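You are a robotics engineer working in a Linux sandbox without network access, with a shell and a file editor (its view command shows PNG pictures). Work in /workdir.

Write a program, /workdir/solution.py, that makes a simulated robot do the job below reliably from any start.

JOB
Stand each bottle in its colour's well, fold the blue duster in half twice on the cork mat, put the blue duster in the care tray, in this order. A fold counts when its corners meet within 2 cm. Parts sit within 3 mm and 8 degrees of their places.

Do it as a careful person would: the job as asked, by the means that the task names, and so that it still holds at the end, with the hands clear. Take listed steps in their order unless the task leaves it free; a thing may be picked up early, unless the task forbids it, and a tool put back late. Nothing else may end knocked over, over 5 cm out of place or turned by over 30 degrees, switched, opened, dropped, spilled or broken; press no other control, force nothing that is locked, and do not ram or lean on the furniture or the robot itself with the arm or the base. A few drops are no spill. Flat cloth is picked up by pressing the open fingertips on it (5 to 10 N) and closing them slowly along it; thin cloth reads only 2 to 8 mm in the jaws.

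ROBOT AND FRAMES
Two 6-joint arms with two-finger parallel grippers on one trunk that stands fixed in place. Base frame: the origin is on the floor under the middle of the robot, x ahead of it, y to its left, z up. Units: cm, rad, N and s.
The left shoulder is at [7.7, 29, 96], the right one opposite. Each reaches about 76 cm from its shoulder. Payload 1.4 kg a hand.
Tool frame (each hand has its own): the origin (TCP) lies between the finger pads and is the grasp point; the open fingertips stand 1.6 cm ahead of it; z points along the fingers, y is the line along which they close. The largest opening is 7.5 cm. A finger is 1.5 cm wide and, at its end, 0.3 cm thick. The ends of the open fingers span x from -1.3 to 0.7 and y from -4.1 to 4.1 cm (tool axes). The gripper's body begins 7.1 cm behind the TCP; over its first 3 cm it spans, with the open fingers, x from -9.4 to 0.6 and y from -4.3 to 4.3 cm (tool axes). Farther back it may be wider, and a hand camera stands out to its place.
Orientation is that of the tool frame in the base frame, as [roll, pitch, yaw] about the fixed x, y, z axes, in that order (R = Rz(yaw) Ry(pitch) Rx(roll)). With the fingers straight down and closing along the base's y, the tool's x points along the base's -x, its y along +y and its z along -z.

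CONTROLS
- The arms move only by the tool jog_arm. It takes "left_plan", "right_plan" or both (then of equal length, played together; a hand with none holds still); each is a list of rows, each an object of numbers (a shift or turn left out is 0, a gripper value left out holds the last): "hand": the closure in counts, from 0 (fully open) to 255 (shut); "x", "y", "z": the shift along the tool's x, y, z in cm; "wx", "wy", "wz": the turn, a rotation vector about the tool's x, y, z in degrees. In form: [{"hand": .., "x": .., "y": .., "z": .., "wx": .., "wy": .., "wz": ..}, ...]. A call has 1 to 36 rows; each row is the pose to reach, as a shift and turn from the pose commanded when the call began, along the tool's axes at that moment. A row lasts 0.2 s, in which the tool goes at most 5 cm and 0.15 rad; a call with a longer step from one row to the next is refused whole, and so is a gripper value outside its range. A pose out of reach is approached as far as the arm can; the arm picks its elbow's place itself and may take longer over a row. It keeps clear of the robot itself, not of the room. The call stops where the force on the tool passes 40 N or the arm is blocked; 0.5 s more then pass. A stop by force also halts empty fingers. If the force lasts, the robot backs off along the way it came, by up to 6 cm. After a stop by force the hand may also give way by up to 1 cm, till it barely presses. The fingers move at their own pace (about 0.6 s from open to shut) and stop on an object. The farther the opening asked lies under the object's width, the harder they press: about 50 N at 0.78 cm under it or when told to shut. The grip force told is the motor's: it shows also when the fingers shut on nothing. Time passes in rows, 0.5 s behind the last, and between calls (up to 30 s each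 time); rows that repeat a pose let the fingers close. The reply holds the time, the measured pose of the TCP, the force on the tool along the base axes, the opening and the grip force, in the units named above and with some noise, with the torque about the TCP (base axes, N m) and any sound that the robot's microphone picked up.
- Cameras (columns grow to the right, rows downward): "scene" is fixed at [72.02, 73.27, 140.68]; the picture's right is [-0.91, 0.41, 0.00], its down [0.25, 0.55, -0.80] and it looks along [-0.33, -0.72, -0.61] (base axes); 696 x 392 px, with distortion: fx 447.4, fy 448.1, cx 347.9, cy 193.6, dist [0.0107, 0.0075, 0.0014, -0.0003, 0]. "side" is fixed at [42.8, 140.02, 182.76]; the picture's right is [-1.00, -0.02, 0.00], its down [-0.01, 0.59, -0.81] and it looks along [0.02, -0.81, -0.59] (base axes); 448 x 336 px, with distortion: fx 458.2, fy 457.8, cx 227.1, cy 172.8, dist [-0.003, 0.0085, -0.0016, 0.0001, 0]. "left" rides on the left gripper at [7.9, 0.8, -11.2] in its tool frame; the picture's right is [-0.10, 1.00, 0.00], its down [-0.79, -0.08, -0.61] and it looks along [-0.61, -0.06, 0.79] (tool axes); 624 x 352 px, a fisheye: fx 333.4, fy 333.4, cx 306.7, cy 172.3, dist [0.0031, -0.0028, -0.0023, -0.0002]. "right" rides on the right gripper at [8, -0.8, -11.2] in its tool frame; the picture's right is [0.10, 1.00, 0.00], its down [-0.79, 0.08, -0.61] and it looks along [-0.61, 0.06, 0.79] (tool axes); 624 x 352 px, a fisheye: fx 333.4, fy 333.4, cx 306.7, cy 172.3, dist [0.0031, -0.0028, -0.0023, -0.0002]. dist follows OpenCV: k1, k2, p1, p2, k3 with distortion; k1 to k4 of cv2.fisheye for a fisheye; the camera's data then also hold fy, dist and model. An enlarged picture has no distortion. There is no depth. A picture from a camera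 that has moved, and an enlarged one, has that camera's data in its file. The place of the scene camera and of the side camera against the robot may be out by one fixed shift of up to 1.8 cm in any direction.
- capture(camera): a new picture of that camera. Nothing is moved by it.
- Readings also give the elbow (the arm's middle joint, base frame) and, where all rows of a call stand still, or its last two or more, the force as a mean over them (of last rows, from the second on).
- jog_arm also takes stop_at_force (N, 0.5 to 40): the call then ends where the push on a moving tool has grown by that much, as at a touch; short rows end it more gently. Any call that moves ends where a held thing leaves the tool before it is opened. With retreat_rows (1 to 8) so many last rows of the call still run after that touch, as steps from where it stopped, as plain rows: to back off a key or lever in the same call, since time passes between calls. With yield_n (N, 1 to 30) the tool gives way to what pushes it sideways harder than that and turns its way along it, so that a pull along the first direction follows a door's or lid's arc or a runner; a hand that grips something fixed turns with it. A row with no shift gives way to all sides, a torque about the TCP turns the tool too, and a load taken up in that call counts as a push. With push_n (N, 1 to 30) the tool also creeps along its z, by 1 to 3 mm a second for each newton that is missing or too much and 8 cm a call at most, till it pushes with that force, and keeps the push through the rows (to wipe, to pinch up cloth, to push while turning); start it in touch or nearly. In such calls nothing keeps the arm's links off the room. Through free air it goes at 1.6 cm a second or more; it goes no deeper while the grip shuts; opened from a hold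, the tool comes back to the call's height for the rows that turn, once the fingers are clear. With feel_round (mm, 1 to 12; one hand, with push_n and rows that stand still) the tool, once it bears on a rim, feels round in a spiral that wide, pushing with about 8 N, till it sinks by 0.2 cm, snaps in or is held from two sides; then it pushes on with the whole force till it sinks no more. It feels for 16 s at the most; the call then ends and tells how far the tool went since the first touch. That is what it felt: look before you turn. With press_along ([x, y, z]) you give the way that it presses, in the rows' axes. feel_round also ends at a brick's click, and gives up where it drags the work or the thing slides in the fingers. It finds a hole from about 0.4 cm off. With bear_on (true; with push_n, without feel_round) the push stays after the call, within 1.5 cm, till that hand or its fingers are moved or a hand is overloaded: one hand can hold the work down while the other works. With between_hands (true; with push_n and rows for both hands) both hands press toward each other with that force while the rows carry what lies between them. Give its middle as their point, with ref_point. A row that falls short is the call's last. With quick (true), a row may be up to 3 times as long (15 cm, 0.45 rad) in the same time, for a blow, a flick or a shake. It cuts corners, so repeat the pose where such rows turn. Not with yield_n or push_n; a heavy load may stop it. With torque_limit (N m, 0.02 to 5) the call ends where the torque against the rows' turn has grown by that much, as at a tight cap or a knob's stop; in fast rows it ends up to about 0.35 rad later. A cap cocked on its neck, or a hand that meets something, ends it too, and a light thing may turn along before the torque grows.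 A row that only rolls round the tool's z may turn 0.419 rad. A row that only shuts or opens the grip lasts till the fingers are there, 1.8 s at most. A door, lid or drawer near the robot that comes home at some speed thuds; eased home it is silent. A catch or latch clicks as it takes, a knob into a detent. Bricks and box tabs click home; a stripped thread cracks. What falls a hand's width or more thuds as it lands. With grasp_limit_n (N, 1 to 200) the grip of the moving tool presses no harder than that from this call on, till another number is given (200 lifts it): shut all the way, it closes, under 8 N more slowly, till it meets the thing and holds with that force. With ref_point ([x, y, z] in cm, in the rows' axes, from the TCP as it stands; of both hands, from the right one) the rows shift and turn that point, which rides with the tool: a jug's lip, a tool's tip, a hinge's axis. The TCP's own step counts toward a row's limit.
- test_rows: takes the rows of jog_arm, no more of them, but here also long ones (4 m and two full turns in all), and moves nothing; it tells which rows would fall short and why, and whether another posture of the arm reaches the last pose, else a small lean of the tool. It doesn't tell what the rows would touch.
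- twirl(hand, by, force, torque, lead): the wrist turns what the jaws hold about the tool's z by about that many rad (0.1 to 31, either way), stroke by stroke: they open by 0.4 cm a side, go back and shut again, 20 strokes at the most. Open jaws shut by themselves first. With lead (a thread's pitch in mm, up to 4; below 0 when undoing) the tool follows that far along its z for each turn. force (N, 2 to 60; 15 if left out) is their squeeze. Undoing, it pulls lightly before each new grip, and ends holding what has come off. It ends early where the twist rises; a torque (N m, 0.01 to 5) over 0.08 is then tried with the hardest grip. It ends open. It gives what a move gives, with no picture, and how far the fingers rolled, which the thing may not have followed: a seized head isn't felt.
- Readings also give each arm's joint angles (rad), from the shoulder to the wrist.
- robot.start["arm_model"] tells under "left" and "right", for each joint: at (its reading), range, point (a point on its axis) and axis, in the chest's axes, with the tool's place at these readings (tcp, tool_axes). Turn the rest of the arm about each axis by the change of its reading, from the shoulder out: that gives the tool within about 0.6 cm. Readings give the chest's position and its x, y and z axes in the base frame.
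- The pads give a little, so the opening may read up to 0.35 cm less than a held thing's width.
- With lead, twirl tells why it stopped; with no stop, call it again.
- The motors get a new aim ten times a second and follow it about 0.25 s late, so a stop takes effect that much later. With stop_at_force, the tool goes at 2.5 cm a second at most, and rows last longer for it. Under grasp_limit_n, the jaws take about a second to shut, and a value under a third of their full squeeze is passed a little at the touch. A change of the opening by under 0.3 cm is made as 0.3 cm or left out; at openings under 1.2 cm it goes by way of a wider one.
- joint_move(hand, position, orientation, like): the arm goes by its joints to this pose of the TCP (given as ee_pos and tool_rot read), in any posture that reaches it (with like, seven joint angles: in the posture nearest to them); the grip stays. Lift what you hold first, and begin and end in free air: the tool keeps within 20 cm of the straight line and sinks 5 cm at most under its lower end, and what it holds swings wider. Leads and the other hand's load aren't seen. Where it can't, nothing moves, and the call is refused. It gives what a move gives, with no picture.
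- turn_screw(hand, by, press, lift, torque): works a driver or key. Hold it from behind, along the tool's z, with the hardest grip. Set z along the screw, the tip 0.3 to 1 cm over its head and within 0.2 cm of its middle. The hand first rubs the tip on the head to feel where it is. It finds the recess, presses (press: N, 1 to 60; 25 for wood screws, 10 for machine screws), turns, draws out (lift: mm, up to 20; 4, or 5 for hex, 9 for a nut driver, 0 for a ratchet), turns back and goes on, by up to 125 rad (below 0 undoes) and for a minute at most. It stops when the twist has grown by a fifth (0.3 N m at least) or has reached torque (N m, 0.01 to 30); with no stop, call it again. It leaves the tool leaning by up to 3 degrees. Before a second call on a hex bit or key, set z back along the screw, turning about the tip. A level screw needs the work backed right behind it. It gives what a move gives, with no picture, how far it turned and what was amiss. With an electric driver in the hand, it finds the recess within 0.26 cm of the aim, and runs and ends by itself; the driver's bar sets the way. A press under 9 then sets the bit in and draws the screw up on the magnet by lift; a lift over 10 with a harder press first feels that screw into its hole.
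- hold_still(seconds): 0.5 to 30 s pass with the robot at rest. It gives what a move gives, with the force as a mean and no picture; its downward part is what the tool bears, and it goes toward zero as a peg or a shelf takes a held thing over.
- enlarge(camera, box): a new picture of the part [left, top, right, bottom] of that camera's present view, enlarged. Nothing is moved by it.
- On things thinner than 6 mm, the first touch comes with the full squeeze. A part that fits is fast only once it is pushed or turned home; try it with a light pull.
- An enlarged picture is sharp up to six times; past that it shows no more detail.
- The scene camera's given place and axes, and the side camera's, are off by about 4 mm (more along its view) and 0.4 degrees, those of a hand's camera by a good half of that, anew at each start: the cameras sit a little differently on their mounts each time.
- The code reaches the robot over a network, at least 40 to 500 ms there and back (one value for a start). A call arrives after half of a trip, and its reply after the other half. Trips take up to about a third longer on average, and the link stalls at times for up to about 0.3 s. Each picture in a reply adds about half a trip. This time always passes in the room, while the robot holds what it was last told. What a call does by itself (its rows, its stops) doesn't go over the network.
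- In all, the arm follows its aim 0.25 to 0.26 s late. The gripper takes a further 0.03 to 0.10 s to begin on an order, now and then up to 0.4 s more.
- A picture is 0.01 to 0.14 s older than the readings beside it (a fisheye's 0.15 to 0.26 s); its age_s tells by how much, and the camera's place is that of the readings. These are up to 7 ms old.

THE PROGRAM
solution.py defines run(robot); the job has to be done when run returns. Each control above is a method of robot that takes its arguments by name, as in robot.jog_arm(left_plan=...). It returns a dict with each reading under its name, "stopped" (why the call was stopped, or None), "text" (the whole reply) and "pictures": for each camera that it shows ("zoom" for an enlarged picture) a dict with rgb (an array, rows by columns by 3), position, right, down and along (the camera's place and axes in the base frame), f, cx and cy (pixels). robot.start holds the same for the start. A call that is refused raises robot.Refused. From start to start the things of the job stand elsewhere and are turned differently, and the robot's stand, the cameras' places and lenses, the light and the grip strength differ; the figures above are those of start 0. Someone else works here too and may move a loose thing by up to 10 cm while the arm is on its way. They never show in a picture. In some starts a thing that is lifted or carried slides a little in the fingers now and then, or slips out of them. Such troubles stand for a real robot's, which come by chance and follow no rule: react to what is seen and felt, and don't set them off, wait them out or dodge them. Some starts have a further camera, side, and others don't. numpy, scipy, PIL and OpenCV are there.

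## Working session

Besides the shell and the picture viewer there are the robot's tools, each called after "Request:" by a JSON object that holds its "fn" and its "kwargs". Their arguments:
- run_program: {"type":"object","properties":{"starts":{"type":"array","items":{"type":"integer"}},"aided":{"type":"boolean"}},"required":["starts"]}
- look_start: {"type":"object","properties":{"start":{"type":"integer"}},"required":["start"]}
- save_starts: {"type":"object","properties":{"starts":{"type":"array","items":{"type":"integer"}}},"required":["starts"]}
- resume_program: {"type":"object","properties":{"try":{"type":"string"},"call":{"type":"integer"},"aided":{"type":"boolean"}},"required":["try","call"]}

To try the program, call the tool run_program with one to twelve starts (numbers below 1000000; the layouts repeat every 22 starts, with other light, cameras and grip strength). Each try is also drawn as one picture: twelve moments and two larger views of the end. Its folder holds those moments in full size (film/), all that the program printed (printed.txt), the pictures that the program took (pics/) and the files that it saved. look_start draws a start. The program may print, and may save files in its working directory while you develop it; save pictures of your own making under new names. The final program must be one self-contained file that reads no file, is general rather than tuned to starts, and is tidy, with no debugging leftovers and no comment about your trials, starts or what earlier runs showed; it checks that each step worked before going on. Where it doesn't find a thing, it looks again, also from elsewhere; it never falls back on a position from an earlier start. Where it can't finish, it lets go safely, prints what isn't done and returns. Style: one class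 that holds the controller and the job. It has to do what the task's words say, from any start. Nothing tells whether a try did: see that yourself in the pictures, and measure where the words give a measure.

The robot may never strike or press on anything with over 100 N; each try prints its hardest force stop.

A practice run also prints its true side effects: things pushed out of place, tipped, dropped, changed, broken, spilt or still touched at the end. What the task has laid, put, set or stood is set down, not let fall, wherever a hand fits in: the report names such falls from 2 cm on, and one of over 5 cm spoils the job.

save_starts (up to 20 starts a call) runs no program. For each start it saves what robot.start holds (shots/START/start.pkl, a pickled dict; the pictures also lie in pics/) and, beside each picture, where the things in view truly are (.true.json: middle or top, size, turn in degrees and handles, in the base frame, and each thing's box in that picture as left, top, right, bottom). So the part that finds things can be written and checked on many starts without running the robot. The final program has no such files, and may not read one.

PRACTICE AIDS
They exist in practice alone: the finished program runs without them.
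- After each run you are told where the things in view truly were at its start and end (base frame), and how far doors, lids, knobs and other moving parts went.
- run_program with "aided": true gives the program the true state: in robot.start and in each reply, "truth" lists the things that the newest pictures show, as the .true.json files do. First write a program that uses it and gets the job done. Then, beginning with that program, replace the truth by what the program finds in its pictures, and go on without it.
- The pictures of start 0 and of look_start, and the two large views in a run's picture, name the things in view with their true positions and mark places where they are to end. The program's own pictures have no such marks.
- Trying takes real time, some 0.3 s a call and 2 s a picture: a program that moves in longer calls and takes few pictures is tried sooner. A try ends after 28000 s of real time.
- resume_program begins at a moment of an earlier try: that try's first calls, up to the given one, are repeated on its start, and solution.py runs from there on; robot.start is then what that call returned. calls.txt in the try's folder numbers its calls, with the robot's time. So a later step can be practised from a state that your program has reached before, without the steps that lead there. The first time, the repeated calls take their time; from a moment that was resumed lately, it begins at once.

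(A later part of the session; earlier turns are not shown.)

```bash
cd /workdir; wc -l src/*; cat src/00_head.py src/10_geom.py src/30_ctl.py
```

```text
   89 src/00_head.py
  383 src/10_geom.py
   81 src/20_outline.py
  403 src/30_ctl.py
  355 src/40_bottles.py
  189 src/50_duster.py
  207 src/60_fold.py
 1707 total
"""Stand three bottles in their wells, fold the duster twice on the cork mat, put it in the tray.

Lengths are in cm and angles in rad unless a name says otherwise. All places are in a world
frame that is tied to the cork mat: its edges locate the fixed cameras and calibrate both arms.
"""
import itertools
import time
from types import SimpleNamespace

import cv2
import numpy as np
from scipy import ndimage
from scipy.optimize import least_squares
from scipy.spatial.transform import Rotation

HANDS = ("left", "right")
SIDES = {"left": 1, "right": -1}
UP = np.array([0.0, 0.0, 1.0])
AHEAD = np.array([1.0, 0.0])
DOWN = np.diag([-1.0, 1.0, -1.0])
SQUARE = np.array([[-0.5, -0.5], [0.5, -0.5], [0.5, 0.5], [-0.5, 0.5]])

# The gripper.
FULL_OPENING = 7.5
FINGERTIP = np.array([0.2, 0.0, 1.6])
STEADYING_TIME = 0.35  # s: a hand camera's picture is older than the readings
# Balls (x, y, z, radius in tool axes) that hold the hand behind its fingers, camera included.
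HAND_BALLS = np.array([
    [-2, -2.2, -8.6, 2.7], [-2, 2.2, -8.6, 2.7], [-7, -2.2, -8.6, 2.7], [-7, 2.2, -8.6, 2.7],
    [-4.4, 0, -12.5, 3.8], [-4.4, 0, -17, 4.2], [-9, 0, -17, 3.8],
    [1.5, 0, -12, 1.1], [3.5, 0, -12, 1.1], [5.5, 0, -12, 1.1], [8.2, 0, -11.7, 2.0]])
# The same for one finger, with y counted from its pad.
FINGER_BALLS = np.array([[0, 0.2, 0.9, 0.7], [-0.8, 0.4, -1, 1.1], [-1.8, 0.7, -3.2, 1.6],
                         [-2.5, 1.0, -5.6, 2.1], [-6, 1.0, -5.8, 2.0]])

# Balls at the corners by which the arms meet each other: in the axes of the tool, of the wrist's
# last and first link, and of the forearm.
TOOL_CORNERS = np.array([[-0.8, 3.6, 0.5, 0.5], [0, 5.3, -2.5, 0.5], [-1.4, 6.4, -8.8, 0.1],
                         [-5.1, 7.0, -6.2, 0.4], [-9.6, 5.8, -6.3, 0.5], [-9.2, 1.9, -9.9, 0.3],
                         [0, 1.4, -9.4, 0.4]])
ARM_CORNERS = (
    np.r_[TOOL_CORNERS, TOOL_CORNERS * [1, -1, 1, 1],
          [[-4.4, 0, -11.4, 1.7], [-4.7, 0, -15.9, 3], [1.4, 0, -12.3, 0.6], [5, 0, -12.8, 0.4],
           [9, 0, -12.2, 0.9]]],
    np.array([[-1.2, 0, -1.4, 2.9]]),
    np.array([[-7.1, 0, 0.5, 3.1], [-6.8, 0, -2.3, 3], [1.2, 0, -1.4, 2.5]]),
    np.array([[0.2, 0, 0.6, 4.8], [-0.4, 0, -3.5, 3.8], [-0.4, 0, -8.7, 2.5], [-0.9, 0, -13.8, 2.7],
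              [0, 0, -19.7, 4], [0, 2.2, -24, 5], [0, -2.2, -24, 5]]))

# How far out from a shoulder and how far up a hand camera meets the shelf and the arm's column.
SHELF_CORNER, COLUMN_CORNER = (12.0, -7.0), (8.0, 9.0)

HANDS_APART = 2.5
SPARE_MARGINS = np.array([0.1] * 6 + [0.15, 0.2, 0.2])
WRIST_GIVE = 0.001  # rad for each N cm on the wrist's pitch joint

# Sizes of the things of the job.
MAT_SIDE, MAT_THICKNESS = 42.0, 0.3
COLOURS = ("red", "yellow", "green")
BOTTLE_RADIUS, BOTTLE_HEIGHT, LABEL_SPAN = 1.78, 10.8, (2.5, 7.5)
CAP_RADIUS, CAP_SPAN, CAP_MIDDLE = 1.04, (8.95, 10.75), 9.85
RING_RADII = 2.07, 2.8
TRAY_SIZE, TRAY_HEIGHT, TRAY_FLOOR = np.array([29.6, 23.6]), 3.0, 0.6
BED_SIDE, WELLS_FROM_TRAY_MIDDLE, WELLS_FROM_TRAY_BED = 22.0, 11.6, 14.6

# How a bottle is handled: height of the grip on it, opening of the fingers, their force in N,
# the hand's distance for a last look, and the lift that clears the tray's rim.
BOTTLE_GRASP_HEIGHT, BOTTLE_OPENING, BOTTLE_GRIP, STAND_OFF, CARRY_HEIGHT = 5.8, 6.0, 40, 8.5, 4.0
FLATTEST_HOLD, LONGEST_SLIDE, SWING_HEIGHT = 0.8, 1.5, 13.0

# The duster's side, the cells of its map, and the push in N for a pinch.
DUSTER_SIDE, HALF_SIDE, SIZE_TOLERANCE, MAP_STEP = 29.7, 14.7, 1.2, 0.2
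PINCH_FORCE = 7

# Ways of the fingertips that draw the hanging duster out: distances ahead and heights.
DRAW_BY_EDGE = (-6, 27), (2, 21.5), (14, 10), (21, 4.5), (25, 3)
DRAW_BY_DIAGONAL = (-5, 21), (3, 16), (12, 7), (18, 3)
DRAW_BY_CORNER = (-3, 35), (6, 30), (18, 19), (25, 10)

# Spread of an arm's errors: joint offsets, sag of three joints, base shift, base turn,
# shift and turn of the hand camera on its mount.
ARM_SPREAD = np.r_[[0.035] * 6, [0.01] * 3, [2.0] * 3, [0.015] * 3, [0.2] * 3, [0.005] * 3]
CAMERA_SPREAD = np.r_[[1.0] * 3, [0.007] * 3]


class Unfinished(Exception):
    """A step of the job could not be done."""


# ---------------------------------------------------------------- geometry

def norm(v):
    return np.linalg.norm(v, axis=-1)


def unit(v):
    v = np.asarray(v, float)
    return v / (norm(v)[..., None] + 1e-12)


def turn(vector):
    """Rotation matrix of a rotation vector."""
    return cv2.Rodrigues(np.asarray(vector, float))[0]


def turn_vector(matrix):
    return Rotation.from_matrix(matrix).as_rotvec()


def wrap(angle, period=2 * np.pi):
    return (angle + period / 2) % period - period / 2


def bearing(v):
    return np.arctan2(v[1], v[0])


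def direction(angle):
    return np.array([np.cos(angle), np.sin(angle)])


def across(v):
    """A plane vector turned a quarter to the left."""
    return np.stack([-v[..., 1], v[..., 0]], -1)


def at_height(xy, z):
    xy = np.asarray(xy, float)[..., :2]
    return np.concatenate([xy, np.broadcast_to(z, xy.shape[:-1])[..., None]], -1)


def rectangle(centre, yaw, size):
    """Corners of a rectangle in the plane, counter-clockwise."""
    return centre[:2] + (SQUARE * size) @ turn(UP * yaw)[:2, :2].T


def tool_axes(heading, tilt, roll=0.0):
    """Fingers leaning by `tilt` from straight down toward `heading`, rolled about themselves."""
    return turn(UP * heading) @ turn([0, -tilt, 0]) @ DOWN @ turn(UP * roll)


def stance_axes(stance):
    """Tool axes of a stance: the lean of the fingers along x and y, and the way the hand faces."""
    return turn([stance[1], -stance[0], 0]) @ turn(UP * stance[2]) @ DOWN


def stance_of(axes):
    lean = unit(axes[:2, 2]) * np.arccos(np.clip(-axes[2, 2], -1, 1))
    return np.r_[lean, bearing(turn([-lean[1], lean[0], 0]) @ -axes[:, 0])]


def upright(facing, lean=0.0):
    """The stance with both fingertips level that faces this way and leans that way too."""
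    return np.r_[lean * direction(facing), facing]


def gaps_between(first, second):
    """For each ball of one body, its least gap to the balls of another."""
    return (norm(first[0][:, None] - second[0]) - second[1]).min(1) - first[1]


def make_row(shift=(0, 0, 0), spin=(0, 0, 0), opening=None):
    row = dict(zip(("x", "y", "z", "wx", "wy", "wz"), np.r_[shift, np.degrees(spin)].tolist()))
    if opening is not None:
        row["hand"] = int(round(255 * (1 - opening / FULL_OPENING)))
    return row


# ---------------------------------------------------------------- kinematics

def arm_geometry(model, chest):
    """Link lengths and joint conventions of an arm, from the robot's own model."""
    used = [0, 1, 3, 4, 5, 6]
    point, axis = np.array(model["point"])[used] + chest, unit(np.array(model["axis"])[used])
    tcp, axes = np.array(model["tcp"]) + chest, np.array(model["tool_axes"]).T
    wrist = point[4] + axis[4] * ((point[5] - point[4]) @ axis[4])
    arm = SimpleNamespace(
        point=point, axis=axis, tcp=tcp, axes=Rotation.from_matrix(axes).as_matrix(),
        at=np.array(model["at"])[used], range=np.array(model["range"])[used],
        base=at_height(point[0], point[1, 2]), shoulder=norm(point[1, :2] - point[0, :2]),
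        links=norm(np.diff([*point[1:4], wrist], axis=0)), hand=axes.T @ (tcp - wrist))
    arm.sign = np.sign([axis[0, 2], 1, 1, 1, axis[4] @ np.cross(axes[:, 2], axis[1]),
                        axis[5] @ axes[:, 2]])
    arm.zero = arm.at - arm.sign * link_angles(arm, tcp, axes)[0]
    return arm


def link_angles(arm, position, axes):
    """Closed-form angles of the six links for a tool pose, and the reach that is left."""
    upper, fore, last = arm.links
    wrist = position - axes @ arm.hand - arm.base
    heading = bearing(wrist)
    cos, sin = np.cos(heading), np.sin(heading)
    x, z = (np.array([[cos, sin, 0], [-sin, cos, 0], [0, 0, 1]]) @ axes).T[::2]
    pitch = np.arctan2(z[0], z[2]) % (2 * np.pi)
    out = np.hypot(*wrist[:2]) - arm.shoulder - last * np.sin(pitch)
    rise = wrist[2] - last * np.cos(pitch)
    span = np.hypot(out, rise)
    elbow = np.arccos(np.clip((span ** 2 - upper ** 2 - fore ** 2) / (2 * upper * fore), -1, 1))
    shoulder = np.arctan2(out, rise) - np.arctan2(fore * np.sin(elbow),
                                                  upper + fore * np.cos(elbow))
    roll = np.arctan2(-x[1], (x[0] * z[2] - x[2] * z[0]))
    angles = [heading, shoulder, elbow, pitch - shoulder - elbow,
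              np.arcsin(np.clip(z[1], -1, 1)), -roll]
    return np.array(angles), upper + fore - span


def inverse(arm, position, axes):
    """Joint readings for a tool pose, and how far they stay from each limit (below 0: beyond)."""
    angles, reach = link_angles(arm, position, axes)
    joints = arm.zero + arm.sign * angles
    return joints, np.append(np.minimum(joints - arm.range[:, 0], arm.range[:, 1] - joints), reach / 8)


def forward(arm, joints):
    """Tool position and axes for joint readings, and a point on each joint's axis."""
    axes, shift, points = np.eye(3), np.zeros(3), []
    for point, axis, angle in zip(arm.point, arm.axis, joints - arm.at):
        points.append(axes @ point + shift)
        axes = axes @ turn(axis * angle)
        shift = points[-1] - axes @ point
    return axes @ arm.tcp + shift, axes @ arm.axes, np.array(points)


def arm_corners(arm, position, axes):
    """Centres and radii of the balls by which an arm meets the other one."""
    angles, wrist = link_angles(arm, position, axes)[0], position - axes @ arm.hand
    forearm = turn(UP * angles[0]) @ turn([0, angles[1] + angles[2], 0])
    pitched = forearm @ turn([0, angles[3], 0])
    frames = ((position, axes), (wrist, pitched @ turn([-angles[4], 0, 0])), (wrist, pitched),
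              (wrist - arm.links[2] * pitched[:, 2], forearm))
    return (np.concatenate([origin + balls[:, :3] @ turned.T
                            for (origin, turned), balls in zip(frames, ARM_CORNERS)]),
            np.concatenate(ARM_CORNERS)[:, 3])


def true_pose(arm, error, position, axes):
    """Where the tool really is when it reads this pose."""
    joints = inverse(arm, position, axes)[0]
    read_position, read_axes, points = forward(arm, joints)
    lever = (points[4, :2] - points[1:4, :2]) @ unit(points[4, :2] - arm.base[:2])
    sag = np.r_[0, error[6:9] * lever / [40, 25, 7], 0, 0]
    bent_position, bent_axes, _ = forward(arm, joints + error[:6] + sag)
    lean = turn(error[12:15])
    position = bent_position + position - read_position
    return (arm.base + error[9:12] + lean @ (position - arm.base),
            lean @ bent_axes @ read_axes.T @ axes)


def read_pose(arm, error, position, axes):
    """The pose that the tool reads when it really is at this one."""
    guess = position, axes
    for _ in range(3):
        real = true_pose(arm, error, *guess)
        guess = guess[0] + position - real[0], axes @ real[1].T @ guess[1]
    return guess


# ---------------------------------------------------------------- pictures

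def project(view, points):
    """Pixels of world points; those behind the camera come out far off the picture."""
    local = (np.asarray(points, float) - view.position) @ view.axes
    k = view.dist
    if view.fisheye:
        radius = norm(local[..., :2]) + 1e-9
        angle = np.arctan2(radius, local[..., 2])
        flat = local[..., :2] * (angle * np.polyval([*k[3::-1], 1], angle ** 2) / radius)[..., None]
    else:
        x, y = np.moveaxis(local[..., :2] / np.maximum(local[..., 2:], 1e-3), -1, 0).clip(-3, 3)
        square = x * x + y * y
        gain = np.polyval([k[4], k[1], k[0], 1], square)
        flat = np.stack([x * gain + 2 * k[2] * x * y + k[3] * (square + 2 * x * x),
                         y * gain + 2 * k[3] * x * y + k[2] * (square + 2 * y * y)], -1)
    return np.where(local[..., 2:] > 0.1, flat * view.focal + view.centre, -1e4)


def sight_lines(view, pixels):
    """Unit rays through pixels, in the camera's own axes."""
    flat = ((np.asarray(pixels, float) - view.centre) / view.focal).reshape(-1, 1, 2)
    undistort = cv2.fisheye.undistortPoints if view.fisheye else cv2.undistortPoints
    return unit(at_height(undistort(flat, np.eye(3), view.dist)[:, 0], 1.0))


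def back_project(view, pixels, z):
    """World points at height z that are seen at these pixels."""
    rays = sight_lines(view, pixels) @ view.axes.T
    return view.position + rays * ((z - view.position[2]) / rays[:, 2])[:, None]


def sample(image, pixels):
    """Values of a float picture at a grid of pixels; NaN outside it."""
    return cv2.remap(image, pixels.astype(np.float32), None, cv2.INTER_LINEAR,
                     borderMode=cv2.BORDER_CONSTANT, borderValue=(np.nan,) * 3)


def plane_grid(centre, half, step):
    """World x, y of the cells of a square map; the column is x and the row is y."""
    ticks = np.arange(-half, half + step / 2, step)
    return np.stack(np.meshgrid(ticks, ticks), -1) + centre[:2]


def warmth(rgb):
    """High for cork, about zero for the bench, and well below zero for the duster."""
    return (rgb[..., 0] - rgb[..., 2]) / (rgb.sum(-1) + 12)


def shows_colour(rgb, colour):
    """Which values of a white-balanced picture have this colour."""
    rgb = np.nan_to_num(rgb)
    top = rgb.max(-1) + 4
    redder, greener = (rgb[..., 0] - rgb[..., 1]) / top, (rgb[..., 1] - rgb[..., 2]) / top
    if colour == "red":
        return (redder - greener > 0.33) & (top > 35)
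    if colour == "yellow":
        return (greener > 0.35) & (redder > 0.05) & (redder < greener - 0.1) & (top > 60)
    return (redder < -0.15) & (greener > 0.15) & (top > 30)


def bottle_rim(view, foot, axis):
    """Points on the outline of a bottle's foot, label and cap in a picture, and points inside."""
    offset = view.position - foot
    toward = unit(offset - axis * (offset @ axis))
    side = np.cross(axis, toward)
    rim, inside = [], []
    for radius, (low, high) in ((BOTTLE_RADIUS - 0.02, (0.1, LABEL_SPAN[0])),
                                (BOTTLE_RADIUS, LABEL_SPAN), (CAP_RADIUS, CAP_SPAN)):
        def surface(angle, z):
            return foot + z * axis + radius * (np.cos(angle) * toward + np.sin(angle) * side)

        top_shows = radius == CAP_RADIUS and offset @ axis > high
        for angle in np.linspace(-0.9, 0.9, 7):
            for point, inward in ((surface(angle, low), axis),
                                  (surface(angle + np.pi * top_shows, high), -axis)):
                rim.append(point)
                inside.append(point + 0.1 * inward)
        grazing = np.arccos(min(radius / (offset @ toward), 1))
        for sign, z in itertools.product((-1, 1), np.arange(low + 0.3, high, 0.4)):
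            rim.append(surface(sign * grazing, z))
            inside.append(rim[-1] - 0.1 * sign * side)
    return np.array(rim), np.array(inside)
< truncated lines 351-601 >
....T + middle + x[:3]
                miss = edge_misfit(*self.camera_pose(self.views[name], error), rays, moved)
                parts.append(np.arcsinh(miss / 0.5))
            return np.concatenate(parts)

        start = np.concatenate([np.zeros(4)] + [self.errors[name] for name in seen])
        x = least_squares(misfit, start, x_scale="jac").x
        self.mat, self.mat_yaw = middle + x[:3], yaw + x[3]
        for error, name in zip(x[4:].reshape(-1, 6), seen):
            self.errors[name] = error
            self.locate(self.views[name])

    def calibrate(self, view):
        """Refine an arm's errors by the mat's edges in one more picture of its camera."""
        hand, seen = view.name, self.edges_seen[view.name]

        def misfit(x, pictures):
            error = x * ARM_SPREAD
            return np.concatenate([x] + [
                np.arcsinh(edge_misfit(*self.camera_pose(v, error), *edges)) * 3 / len(edges[0]) ** 0.5
                for v, edges in pictures])

        seen[:] = seen[:4] + seen[4:][-6:]
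        for reach in (36, 12, 4) if not seen else (16, 5) if len(seen) < 4 else (6,):
            edges = mat_edge_rays(view, self.mat_corners(), reach)
            if edges is None:
                return
            fit = least_squares(misfit, self.errors[hand] / ARM_SPREAD,
                                args=(seen + [(view, edges)],), max_nfev=12)
            self.errors[hand] = fit.x * ARM_SPREAD
            self.locate(view)
        seen.append((view, edges))

    # ------------------------------------------------------------ moving

    def reading(self, hand):
        return (np.array(self.state[hand + "_ee_pos"], float),
                Rotation.from_euler("xyz", self.state[hand + "_tool_rot"]).as_matrix())

    def pose(self, hand):
        return true_pose(self.arms[hand], self.errors[hand], *self.reading(hand))

    def opening(self, hand):
        return self.state[hand + "_gripper_width"]

    def jog(self, plans, **options):
        self.state = self.robot.jog_arm(**{h + "_plan": rows for h, rows in plans.items()}, **options)
        return self.state["stopped"] or ("out of reach" if "out of reach" in self.state["text"] else None)

    def move(self, paths, speed=4.0, opening=None, **options):
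        """Lead hands in step along straight lines through world poses, `speed` cm a row; they
        start and stop at half of that, to swing less.

        Returns why the robot stopped early, or None."""
        begin = {hand: self.reading(hand) for hand in paths}
        track = {hand: [begin[hand]] for hand in paths}
        stops = list(zip(*paths.values()))
        for goals in stops:
            legs = {}
            for hand, goal in zip(paths, goals):
                position, axes = read_pose(self.arms[hand], self.errors[hand], *goal)
                start = track[hand][-1]
                legs[hand] = start, position - start[0], turn_vector(start[1].T @ axes)
            count = int(max(max(norm(shift) / speed, norm(spin) / 0.14)
                            for _, shift, spin in legs.values())) + 1
            parts = np.unique([*range(1, count + 1), *[0.5] * (goals is stops[0]),
                               *[count - 0.5] * (goals is stops[-1])]) / count
            for hand, (start, shift, spin) in legs.items():
                track[hand] += [(start[0] + shift * part, start[1] @ turn(spin * part)) for part in parts]
        for first in range(0, len(track[hand]) - 1, 36):
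            plans = {}
            for hand, poses in track.items():
                origin, axes = poses[first]
                plans[hand] = [make_row(axes.T @ (p - origin), turn_vector(axes.T @ r), opening)
                               for p, r in poses[first + 1:first + 37]]
            if stopped := self.jog(plans, **options):
                return stopped
        return None

    def shift(self, hand, by, **options):
        position, axes = self.pose(hand)
        return self.move({hand: [(position + by, axes)]}, **options)

    def settle(self, goals, within=0.12):
        """Work off what the soft joints leave of the way to these poses."""
        for _ in range(4):
            off = {hand: [goal] for hand, goal in goals.items()
                   if norm(self.pose(hand)[0] - goal[0]) > within}
            if not off or self.move(off):
                return

    def set_fingers(self, hands, opening, **options):
        return self.jog({hand: [make_row(opening=opening)] for hand in hands}, **options)

    def margins(self, hand, pose):
        """How far a world pose stays from the arm's limits and its camera from the robot's body."""
        arm, error = self.arms[hand], self.errors[hand]
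        real = true_pose(arm, error, *pose)
        position, axes = 2 * pose[0] - real[0], pose[1] @ real[1].T @ pose[1]
        camera = position + axes @ HAND_BALLS[-1, :3] - arm.base
        shelf = max(camera[0] - SHELF_CORNER[0], camera[2] - SHELF_CORNER[1])
        column = max(norm(camera[:2]) - COLUMN_CORNER[0], camera[2] - COLUMN_CORNER[1])
        return np.append(inverse(arm, position, axes)[1], [shelf / 8, column / 8])

    def margin(self, hand, pose):
        return self.margins(hand, pose).min()

    def outward(self, hand, point):
        return bearing(point[:2] - self.arms[hand].base[:2])

    def reachable(self, hand, position, tilt=0.3, roll=0.0, heading=None):
        """The pose at this place whose lean is nearest to `tilt` and well within reach."""
        heading = self.outward(hand, position) if heading is None else heading
        poses = [(np.asarray(position, float), tool_axes(heading, lean, roll))
                 for lean in sorted(np.arange(0, 1.7, 0.06), key=lambda lean: abs(lean - tilt))]
        return max(poses, key=lambda pose: min(self.margin(hand, pose), 0.14))

    def body(self, hand, pose, opening):
        """Centres and radii of balls that hold the fingers, the hand and the forearm."""
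        finger = FINGER_BALLS + [0, opening / 2, 0, 0]
        balls = np.r_[finger, finger * [1, -1, 1, 1], HAND_BALLS]
        arm = self.arms[hand]
        points = forward(arm, inverse(arm, *pose)[0])[2]
        return (np.r_[pose[0] + balls[:, :3] @ pose[1].T, np.linspace(points[3], points[2], 5)],
                np.r_[balls[:, 3], [4.5] * 5])

    def ground(self, place):
        """The point under a place on the tray's floor, the mat or the bench."""
        if abs((place[:2] - self.mat[:2]) @ turn(UP * self.mat_yaw)[:2, :2]).max() < MAT_SIDE / 2:
            return at_height(place, self.mat[2])
        local = abs((place[:2] - self.tray.middle) @ turn(UP * self.tray.yaw)[:2, :2])
        return at_height(place, self.bench + TRAY_FLOOR * (local < TRAY_SIZE / 2).all())

    def past_rim(self, places):
        """How far places are inside the tray's bed (above 0) or outside the tray (below 0)."""
        axes = turn(UP * self.tray.yaw)[:2, :2]
        inside = BED_SIDE / 2 - abs((places[..., :2] - self.tray.bed) @ axes).max(-1)
        outside = abs((places[..., :2] - self.tray.middle) @ axes) - TRAY_SIZE / 2
        return np.maximum(inside, 0) - norm(np.maximum(outside, 0))

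    def clearance(self, centres, radii, ignore=None):
        """Least gap between balls and the bench, the tray and the bottles."""
        gaps = [centres[:, 2] - self.bench]
        if self.tray is not None:
            past = self.past_rim(centres)
            gaps += [np.hypot(past, np.maximum(gaps[0] - TRAY_HEIGHT, 0)), gaps[0] - TRAY_FLOOR * (past > 0)]
        for colour, foot in self.bottles.items():
            if colour != ignore:
                aside, above = norm(centres[:, :2] - foot[:2]), centres[:, 2] - foot[2]
                for radius, top in ((BOTTLE_RADIUS, CAP_SPAN[0]), (CAP_RADIUS, CAP_SPAN[1])):
                    gaps.append(norm(np.maximum(np.c_[aside - radius, above - top], 0)))
        return (np.min(gaps, 0) - radii).min()

    def gaps(self, poses):
        """Gaps between the arms at these poses; a hand without one stays where it is."""
        return gaps_between(*(arm_corners(self.arms[hand], *(poses.get(hand) or self.pose(hand)))
                              for hand in HANDS))

    def stances_for(self, places, wishes, start=None, level=()):
        """Stances near to those wished that put hands' fingertips at each of these sets of points,
        within reach and clear of each other and the room, and what they lack of that.

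        A hand without a point stays where it is. A `level` one has both fingertips equally high."""
        hands = list(places[0])
        still = {hand: self.pose(hand) for hand in HANDS if hand not in hands}

        def misfit(x):
            stances, soft, hard = dict(zip(hands, x.reshape(-1, 3))), [], []
            for hand, stance in stances.items():
                soft += [*(stance - wishes[hand]) * [1, 1, 1 + (hand in level)],
                         20 * (hand in level) * stance_axes(stance)[2, 1]]
            for tips in places:
                poses = {hand: self.tip_pose(tips[hand], stances[hand]) for hand in hands}
                for hand, (position, axes) in poses.items():
                    hard += [*(25 * (SPARE_MARGINS - self.margins(hand, (position, axes)))),
                             1.2 - self.clearance(position + HAND_BALLS[:, :3] @ axes.T, HAND_BALLS[:, 3])]
                hard += list(HANDS_APART - self.gaps(poses | still))
            return np.r_[soft, np.maximum(hard, 0)]

        def descend(x):
            fit = least_squares(lambda change: misfit(x + change), 0 * x, x_scale=0.3, ftol=1e-3, max_nfev=30)
            return fit.cost, x + fit.x, fit.fun

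        guesses = [[start[hand]] if start else
                   [wishes[hand] + np.r_[lean * direction(self.outward(hand, tip)), 0] for lean in (0, 0.7)]
                   for hand, tip in places[0].items()]
        _, best, misfits = min((descend(np.concatenate(guess)) for guess in itertools.product(*guesses)),
                               key=lambda fit: fit[0])
        return dict(zip(hands, best.reshape(-1, 3))), misfits[4 * len(hands):].max()

    @staticmethod
    def tip_pose(tip, stance):
        axes = stance_axes(stance)
        return tip - axes @ FINGERTIP, axes

    def tip(self, hand):
        position, axes = self.pose(hand)
        return position + axes @ FINGERTIP

    def stance(self, hand):
        position, axes = self.pose(hand)
        stance, outward = stance_of(axes), self.outward(hand, position)
        return np.r_[stance[:2], outward + wrap(stance[2] - outward)]

    def lead(self, ways, wishes=None, speed=3.5, **options):
        """Lead fingertips in step along straight lines through points, while the hands turn
        evenly into the stances wished."""
        if not ways:
            return None
        first = {hand: self.stance(hand) for hand in ways}
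        wishes = wishes or {hand: upright(stance[2]) for hand, stance in first.items()}
        points = np.array([[self.tip(hand), *way] for hand, way in ways.items()])
        turns = max(norm(wishes[hand] - first[hand]) for hand in ways)
        lengths = norm(np.diff(points, axis=1)).max(0) + 0.01
        counts = (lengths * max(1 / 7, turns / lengths.sum() / 0.5)).astype(int) + 1
        steps = np.concatenate([np.linspace(points[:, k], points[:, k + 1], count + 1)[1:]
                                for k, count in enumerate(counts)])
        stances, paths = first, {hand: [] for hand in ways}
        for k, step in enumerate(steps):
            left = 1 - (k + 1) / len(steps)
            tips = dict(zip(ways, step))
            stances = self.stances_for([tips], {h: wishes[h] + left * (first[h] - wishes[h]) for h in ways},
                                       stances)[0]
            for hand in ways:
                paths[hand].append(self.tip_pose(tips[hand], stances[hand]))
        return self.move(paths, speed=speed, **options)

    def joint_path(self, hand, goal, paces):
        """Poses along a turn of all joints, arched upward as far as the way needs. With `paces`
        under 1 the arm swings and the wrist rolls early, over 1 late."""
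        def room(pose):
            return min(self.clearance(*self.body(hand, pose, 5)), 3 + 8 * self.margins(hand, pose)[-2:].min())

        arm, start = self.arms[hand], self.pose(hand)
        first, last = inverse(arm, *start)[0], inverse(arm, *goal)[0]
        parts = np.linspace(0, 1, 13)[1:-1]
        enough, paths = min(3.0, room(start), room(goal)) - 0.3, []
        for lift in (0, 0.12, 0.25, 0.4, 0.55):
            joints = first + parts[:, None] ** np.r_[paces[0], [1] * 4, paces[1]] * (last - first)
            joints[:, 1] -= lift * np.sin(np.pi * parts) ** 0.5
            path = [forward(arm, angles)[:2] for angles in joints]
            paths.append((min(map(room, path)), path))
            if paths[-1][0] > enough:
                break
        return max(paths, key=lambda option: option[0])[1] + [goal]

    def travel(self, goals, opening=None):
        """Move hands through free air to these poses, past each other."""
        options = []
        for paces in itertools.product((1, 3, 0.4), (1, 0.3, 3)):
            paths = {hand: self.joint_path(hand, goal, paces) for hand, goal in goals.items()}
            gaps = [self.gaps(dict(zip(paths, poses))).min() for poses in zip(*paths.values())]
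            options.append((min(gaps), paces, paths))
            if min(gaps) > min(HANDS_APART, gaps[0], gaps[-1]) - 0.3:
                break
        _, paces, paths = max(options, key=lambda option: option[0])
        length = max(norm(self.pose(h)[0] - goal[0]) + 30 * norm(turn_vector(self.pose(h)[1].T @ goal[1]))
                     for h, goal in goals.items())
        every = 2 if length > 60 or paces != (1, 1) else 3 if length > 20 else 6
        return self.move({hand: path[every - 1::every] for hand, path in paths.items()},
                         speed=4.8, opening=opening)

    def lookout(self, hand, heading, out=22.0, height=23.0):
        """A pose near the shoulder from which the hand's camera overlooks the bench."""
        place = self.arms[hand].base[:2] + out * direction(heading)
        return self.reachable(hand, at_height(place, self.bench + height), 0.0)

    def get_bearings(self):
        """Find the mat and calibrate the cameras and the arms by it."""
        self.find_mat()
        for hand in HANDS:
            self.calibrate(self.views[hand])
        for view in self.views.values():
            self.balance(view)
        toward = {hand: self.outward(hand, self.mat) for hand in HANDS}
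        for left, right in (((toward["left"] - 0.2, 33, 17), (toward["right"] - 0.25, 36, 21)),
                            ((toward["left"] + 0.3, 22, 23), (toward["right"] - 0.5, 22, 23))):
            self.travel({"left": self.lookout("left", *left), "right": self.lookout("right", *right)})
            for hand in HANDS:
                self.look(hand)

    def note(self, *values):
        pass
```

```bash
cd /workdir; cat src/60_fold.py
```

```text
    # ------------------------------------------------------------ opening and folding the duster

    def work_place(self):
        """Where the open duster's near right corner belongs: on the mat, with all in reach."""
        corner = rectangle(self.mat, self.mat_yaw, MAT_SIDE - 2.6)[0]
        return np.array([max(corner[0], self.arms["right"].base[0] + 28), corner[1]])

    def hang(self, wishes):
        """Lift the duster clear of the mat, square it to the robot and pull it taut.

        Returns the span between the hands, or 0 if only one holds it."""
        tips = np.array([self.tip(hand) for hand in wishes])
        first, half = tips.mean(0), (tips[0] - tips[-1]) * [0.5, 0.5, 0]
        last = self.on_mat(self.work_place() + [-6, DUSTER_SIDE / 2], DUSTER_SIDE + 3.5)
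        spin = UP * wrap(np.pi / 2 - bearing(half))
        self.lead({hand: [first + (last - first) * [part ** 2, part, np.sin(part * np.pi / 2)]
                          + side * turn(spin * part) @ half for part in (0.25, 0.5, 0.75, 1)]
                   for hand, side in zip(wishes, (1, -1))}, wishes)
        if self.holds_duster(*HANDS):
            half = np.array([0, 0.7 * DUSTER_SIDE, 0])
            self.lead({"left": [last + half], "right": [last - half]}, wishes, stop_at_force=6)
        return norm(self.tip("left") - self.tip("right")) * self.holds_duster(*HANDS)

    def draw_out(self, wishes):
        """Hang the duster up and draw it out over the mat, away from the robot, as far as what
        hangs under the hands is long. Returns the starts of the hands' lanes."""
        span = self.hang(wishes) - 0.7
        if idle := [hand for hand in HANDS if not self.holds_duster(hand)]:
            self.travel({hand: self.lookout(hand, 0.1) for hand in idle}, FULL_OPENING)
        right = self.work_place() + [0, 9 if idle else np.clip((DUSTER_SIDE - span) / 2, -2, 5)]
        lanes = {"left": right + [0, 6 if idle else max(span, 18)], "right": right}
        lanes = {hand: lanes[hand] for hand in HANDS if hand not in idle}
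        path = DRAW_BY_CORNER if idle else DRAW_BY_DIAGONAL if span > DUSTER_SIDE else DRAW_BY_EDGE
        self.sweep(lanes, AHEAD, path, wishes, 3.5)
        self.duster_place = self.work_place() + DUSTER_SIDE / 2
        return lanes

    def take_tip(self, hand, duster, cost, holding, keeper=None):
        """Pinch the best tip of the outline that the hand can reach. Tells whether there was one."""
        for tip in tips_by(duster, cost)[:3]:
            spots = {hand: spot_at_tip(duster, tip, self.v['bite'] if keeper else self.v['bite0'])}
            apart = all(norm(spots[hand].anchor - self.tip(other)[:2]) > 8 for other in holding)
            if stances := apart and self.pinch_stances(spots, holding):
                self.planned(duster, spots)
                self.pinch(spots, stances, duster, 1.5)
                return True
        return False

    def spread(self, duster, keeper):
        """Hang the duster up by two tips and draw it out. Returns the hand that still holds it.

        What hangs lowest and then trails is a corner. The free hand takes that, and the other
        lets go in its turn, till the two hold the ends of one edge."""
        if keeper:
            hand, held = HANDS[keeper == "left"], self.tip(keeper)
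            order = keeper, hand
            for again in (False, True):
                duster = self.survey_duster(keeper) if again else duster
                if (not self.take_tip(hand, duster, lambda p: p[:, 0] + 0.15 * abs(p[:, 1] - held[1]), [keeper], keeper)
                        or self.holds_duster(hand)):
                    break
            if not self.holds_duster(hand):
                return None
        else:
            order = "right", "left"
            for hand, side in zip(order, (1, -1)):
                self.take_tip(hand, duster, lambda p: 0.5 * p[:, 0] + side * p[:, 1],
                              list(filter(self.holds_duster, HANDS)))
        holders = list(filter(self.holds_duster, HANDS))
        if not holders:
            return None
        spin = wrap(np.pi / 2 - bearing(self.tip("left") - self.tip("right"))) * (len(holders) - 1)
        if len(holders) == 1:
            other = HANDS[holders == ["left"]]
            self.travel({other: self.lookout(other, 0.1)}, FULL_OPENING)
        self.draw_out({hand: upright(np.clip(self.stance(hand)[2] + spin, -1.2, 1.2)) for hand in holders})
        holders = list(filter(self.holds_duster, order))
        self.let_go(holders[:-1])
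        return holders[-1] if holders else None

    def fold_in_half(self, duster, box):
        """Pinch the open duster at both ends of its middle line and lift that, so that the halves
        hang side by side; then lay them down toward the robot. Tells whether it came to that."""
        middle = 0.5 if box.size[0] > DUSTER_SIDE - 0.9 else (HALF_SIDE - 0.1) / box.size[0]
        if not self.try_pinch({hand: ridge(box.at(middle, 0.5 + side * 0.43), box.left, facing=bearing(-side * box.left))
                               for hand, side in SIDES.items()}, duster):
            return False
        self.stage("pinched1")
        span = norm(self.tip("left") - self.tip("right"))
        right = self.work_place() + [0, (DUSTER_SIDE - span) / 2]
        lanes = {"left": right + [0, span], "right": right}
        wishes = {hand: upright(-side * np.pi / 2) for hand, side in SIDES.items()}
        self.sweep(lanes, AHEAD, [(16, 9), (17, 17.5)], {hand: wish + [0.2, 0, 0] for hand, wish in wishes.items()}, 3)
        self.stage("hung1")
        self.sweep(lanes, AHEAD, [(15.5, 14), (11, 8), (6, 4), (2.5, 2.5)],
                   {hand: wish + [0.5, 0, 0] for hand, wish in wishes.items()}, 3)
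        held = self.holds_duster(*HANDS)
        self.release(dict.fromkeys(HANDS, -1.5 * AHEAD), 3.0)
        self.duster_place = self.work_place() + [HALF_SIDE / 2, DUSTER_SIDE / 2]
        return held

    def iron_corners(self, duster, box):
        """Stroke the open duster's curled corners flat: one finger holds, the other goes outward."""
        for shares in ((1, 1), (1, 0), (0, 1), (0, 0)):
            hand, (short, inward) = HANDS[1 - shares[1]], shortfall(duster, box, shares)
            self.short(box, shares, short, "before")
            if short > self.v["short"]:
                start = max(5.6, 2 * short + 1.5)
                for stop, push, dwell in self.v["irons"]:
                    spot = scoop(box.at(*shares), inward, start, 1.3, step=self.v["istep"], end=min(start - stop, 7.3))
                    spot.push, spot.dwell = push, dwell
                    self.try_pinch({hand: spot}, duster, 3.0)
                    self.stage("ironed", at=box.at(*shares), size=16)
                    self.short(box, shares, short, (stop, push, dwell))
                self.travel({hand: self.lookout(hand, 0.1)}, FULL_OPENING)

    def fold_strip(self, duster, box):
        """Fold the halved duster in the same way, with one hand. Tells whether it came to that.

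        Only at the first crease does a pinch take both layers. The ridge that it leaves is pinched
        again, farther and farther along, till the hand has it near its middle."""
        hand, facing, start = "left", bearing(box.ahead), box.at(0, 0.5) + self.v["bias2"] * box.left
        if not self.try_pinch({hand: ridge(start + self.v["inset"] * box.ahead, box.ahead, 7.0, facing)}, duster, 1.5):
            return False
        stances = {hand: self.stance(hand)}
        start = start + box.left * ((self.tip(hand)[:2] - start) @ box.left)
        for distance, height in self.v["walk"]:
            self.set_fingers([hand], 5.0)
            place = {hand: start + distance * box.ahead}
            stances = self.stances_for([{hand: self.on_mat(place[hand], height)}], {hand: upright(facing)}, stances, place)[0]
            self.move({hand: [self.tip_pose(self.tip(hand) + 1.5 * UP, stances[hand]),
                              *(self.hover(place, level, stances)[hand] for level in (4, height + 1))]}, 2.0)
            self.settle(self.hover(place, height, stances), 0.2)
            self.jog({hand: [make_row(opening=opening) for opening in (4, 3, 2, 1, 0)]})
            self.set_fingers([hand], 0)
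            self.note("PINCH walk", self.opening(hand))
            self.shift(hand, 1.5 * UP)
        self.stage("pinched2")
        lane = {hand: self.work_place() + [distance + 1.5, 8]}
        self.lead({hand: [self.tip(hand) + 6 * UP]}, {hand: upright(facing)}, 3)
        self.sweep(lane, across(AHEAD), [(10, 17), (15, 17.5)], {hand: upright(0)}, 3)
        self.stage("hung2")
        self.sweep(lane, across(AHEAD), [(13.5, 14), (8.5, 8), (3.5, 4), (0, 2.8)], {hand: np.array([0, self.v["lean2"], 0])}, 3)
        held = self.holds_duster(hand)
        self.release({hand: -1.5 * across(AHEAD)}, 3.0)
        self.duster_place = self.work_place() + [HALF_SIDE / 2 + 1.5, 12]
        return held

    def stow(self, duster, box):
        """Take the folded duster by its last crease and draw it over the rim into the tray.

        Tells whether it came to that."""
        rim = box.at(self.v["part3"], 0)
        spot = scoop(rim, box.left, self.v["bite3"], 3.6, bearing(box.ahead), step=0.3)
        if not self.try_pinch({"right": spot}, duster, 1.5):
            return False
        self.stage("pinched3")
        self.sweep({"right": self.tip("right")[:2]}, -box.left, [(3, 3), (9, 6)], {"right": self.stance("right")})
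        self.find_tray([self.look(name) for name in self.fixed])
        ahead = direction(self.tray.yaw)
        way = -across(ahead)
        self.sweep({"right": self.tray.bed + (self.v["part3"] - 0.5) * HALF_SIDE * ahead}, way,
                   [(-12, 6), (-7.5, 5), (-4, 3.5), (self.v["end3"], 2.4)],
                   {"right": np.r_[-0.5 * way, self.tray.yaw + spot.facing - bearing(box.ahead)]})
        held = self.holds_duster("right")
        self.duster_place = self.tray.bed
        self.stage("in3")
        self.release({"right": self.v["wipe3"] * way}, 3.0)
        return held

    def look_into_tray(self):
        self.travel({"right": self.reachable("right", at_height(self.tray.bed - [8, 0], self.bench + 22), 0.0)}, FULL_OPENING)
        return self.look_at_duster(["right"])

    def fold_and_stow_duster(self):
        folds, keeper, ironed = 0, None, False
        for _ in range(self.rounds):
            if self.state["t"] > self.v["until"]:
                break
            if not keeper:
                self.let_go(HANDS)
            duster = self.survey_duster(keeper)
            box = box_of(duster)
            shown = folds_shown(box)
            self.note("BOX", folds, keeper, shown, box.at(0, 0) - self.mat[:2], np.degrees(bearing(box.ahead)), box.size, box.filled)
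            self.stage("survey%d" % folds, at=duster.middle, size=32)
            if keeper and duster.area > 0.7 * DUSTER_SIDE ** 2:
                keeper = None
            elif folds == shown == 2:
                self.save()
                if self.stow(duster, box):
                    box = box_of(self.look_into_tray())
                    self.note("BOX tray", box.at(0.5, 0.5) - self.tray.bed, np.degrees(bearing(box.ahead)), box.size, box.filled)
                    self.stage("tray", at=self.tray.bed, size=26)
                    return
            elif folds and shown == 1:
                self.save()
                folds = 1 + self.fold_strip(duster, box)
            elif shown == 0 and not keeper and not ironed:
                self.save()
                self.iron_corners(duster, box)
                ironed = True
            elif shown == 0 and not keeper:
                folds = int(self.fold_in_half(duster, box))
            else:
                folds, ironed, keeper = 0, False, self.spread(duster, keeper)
        raise Unfinished("the duster could not be folded and put in the tray")
```

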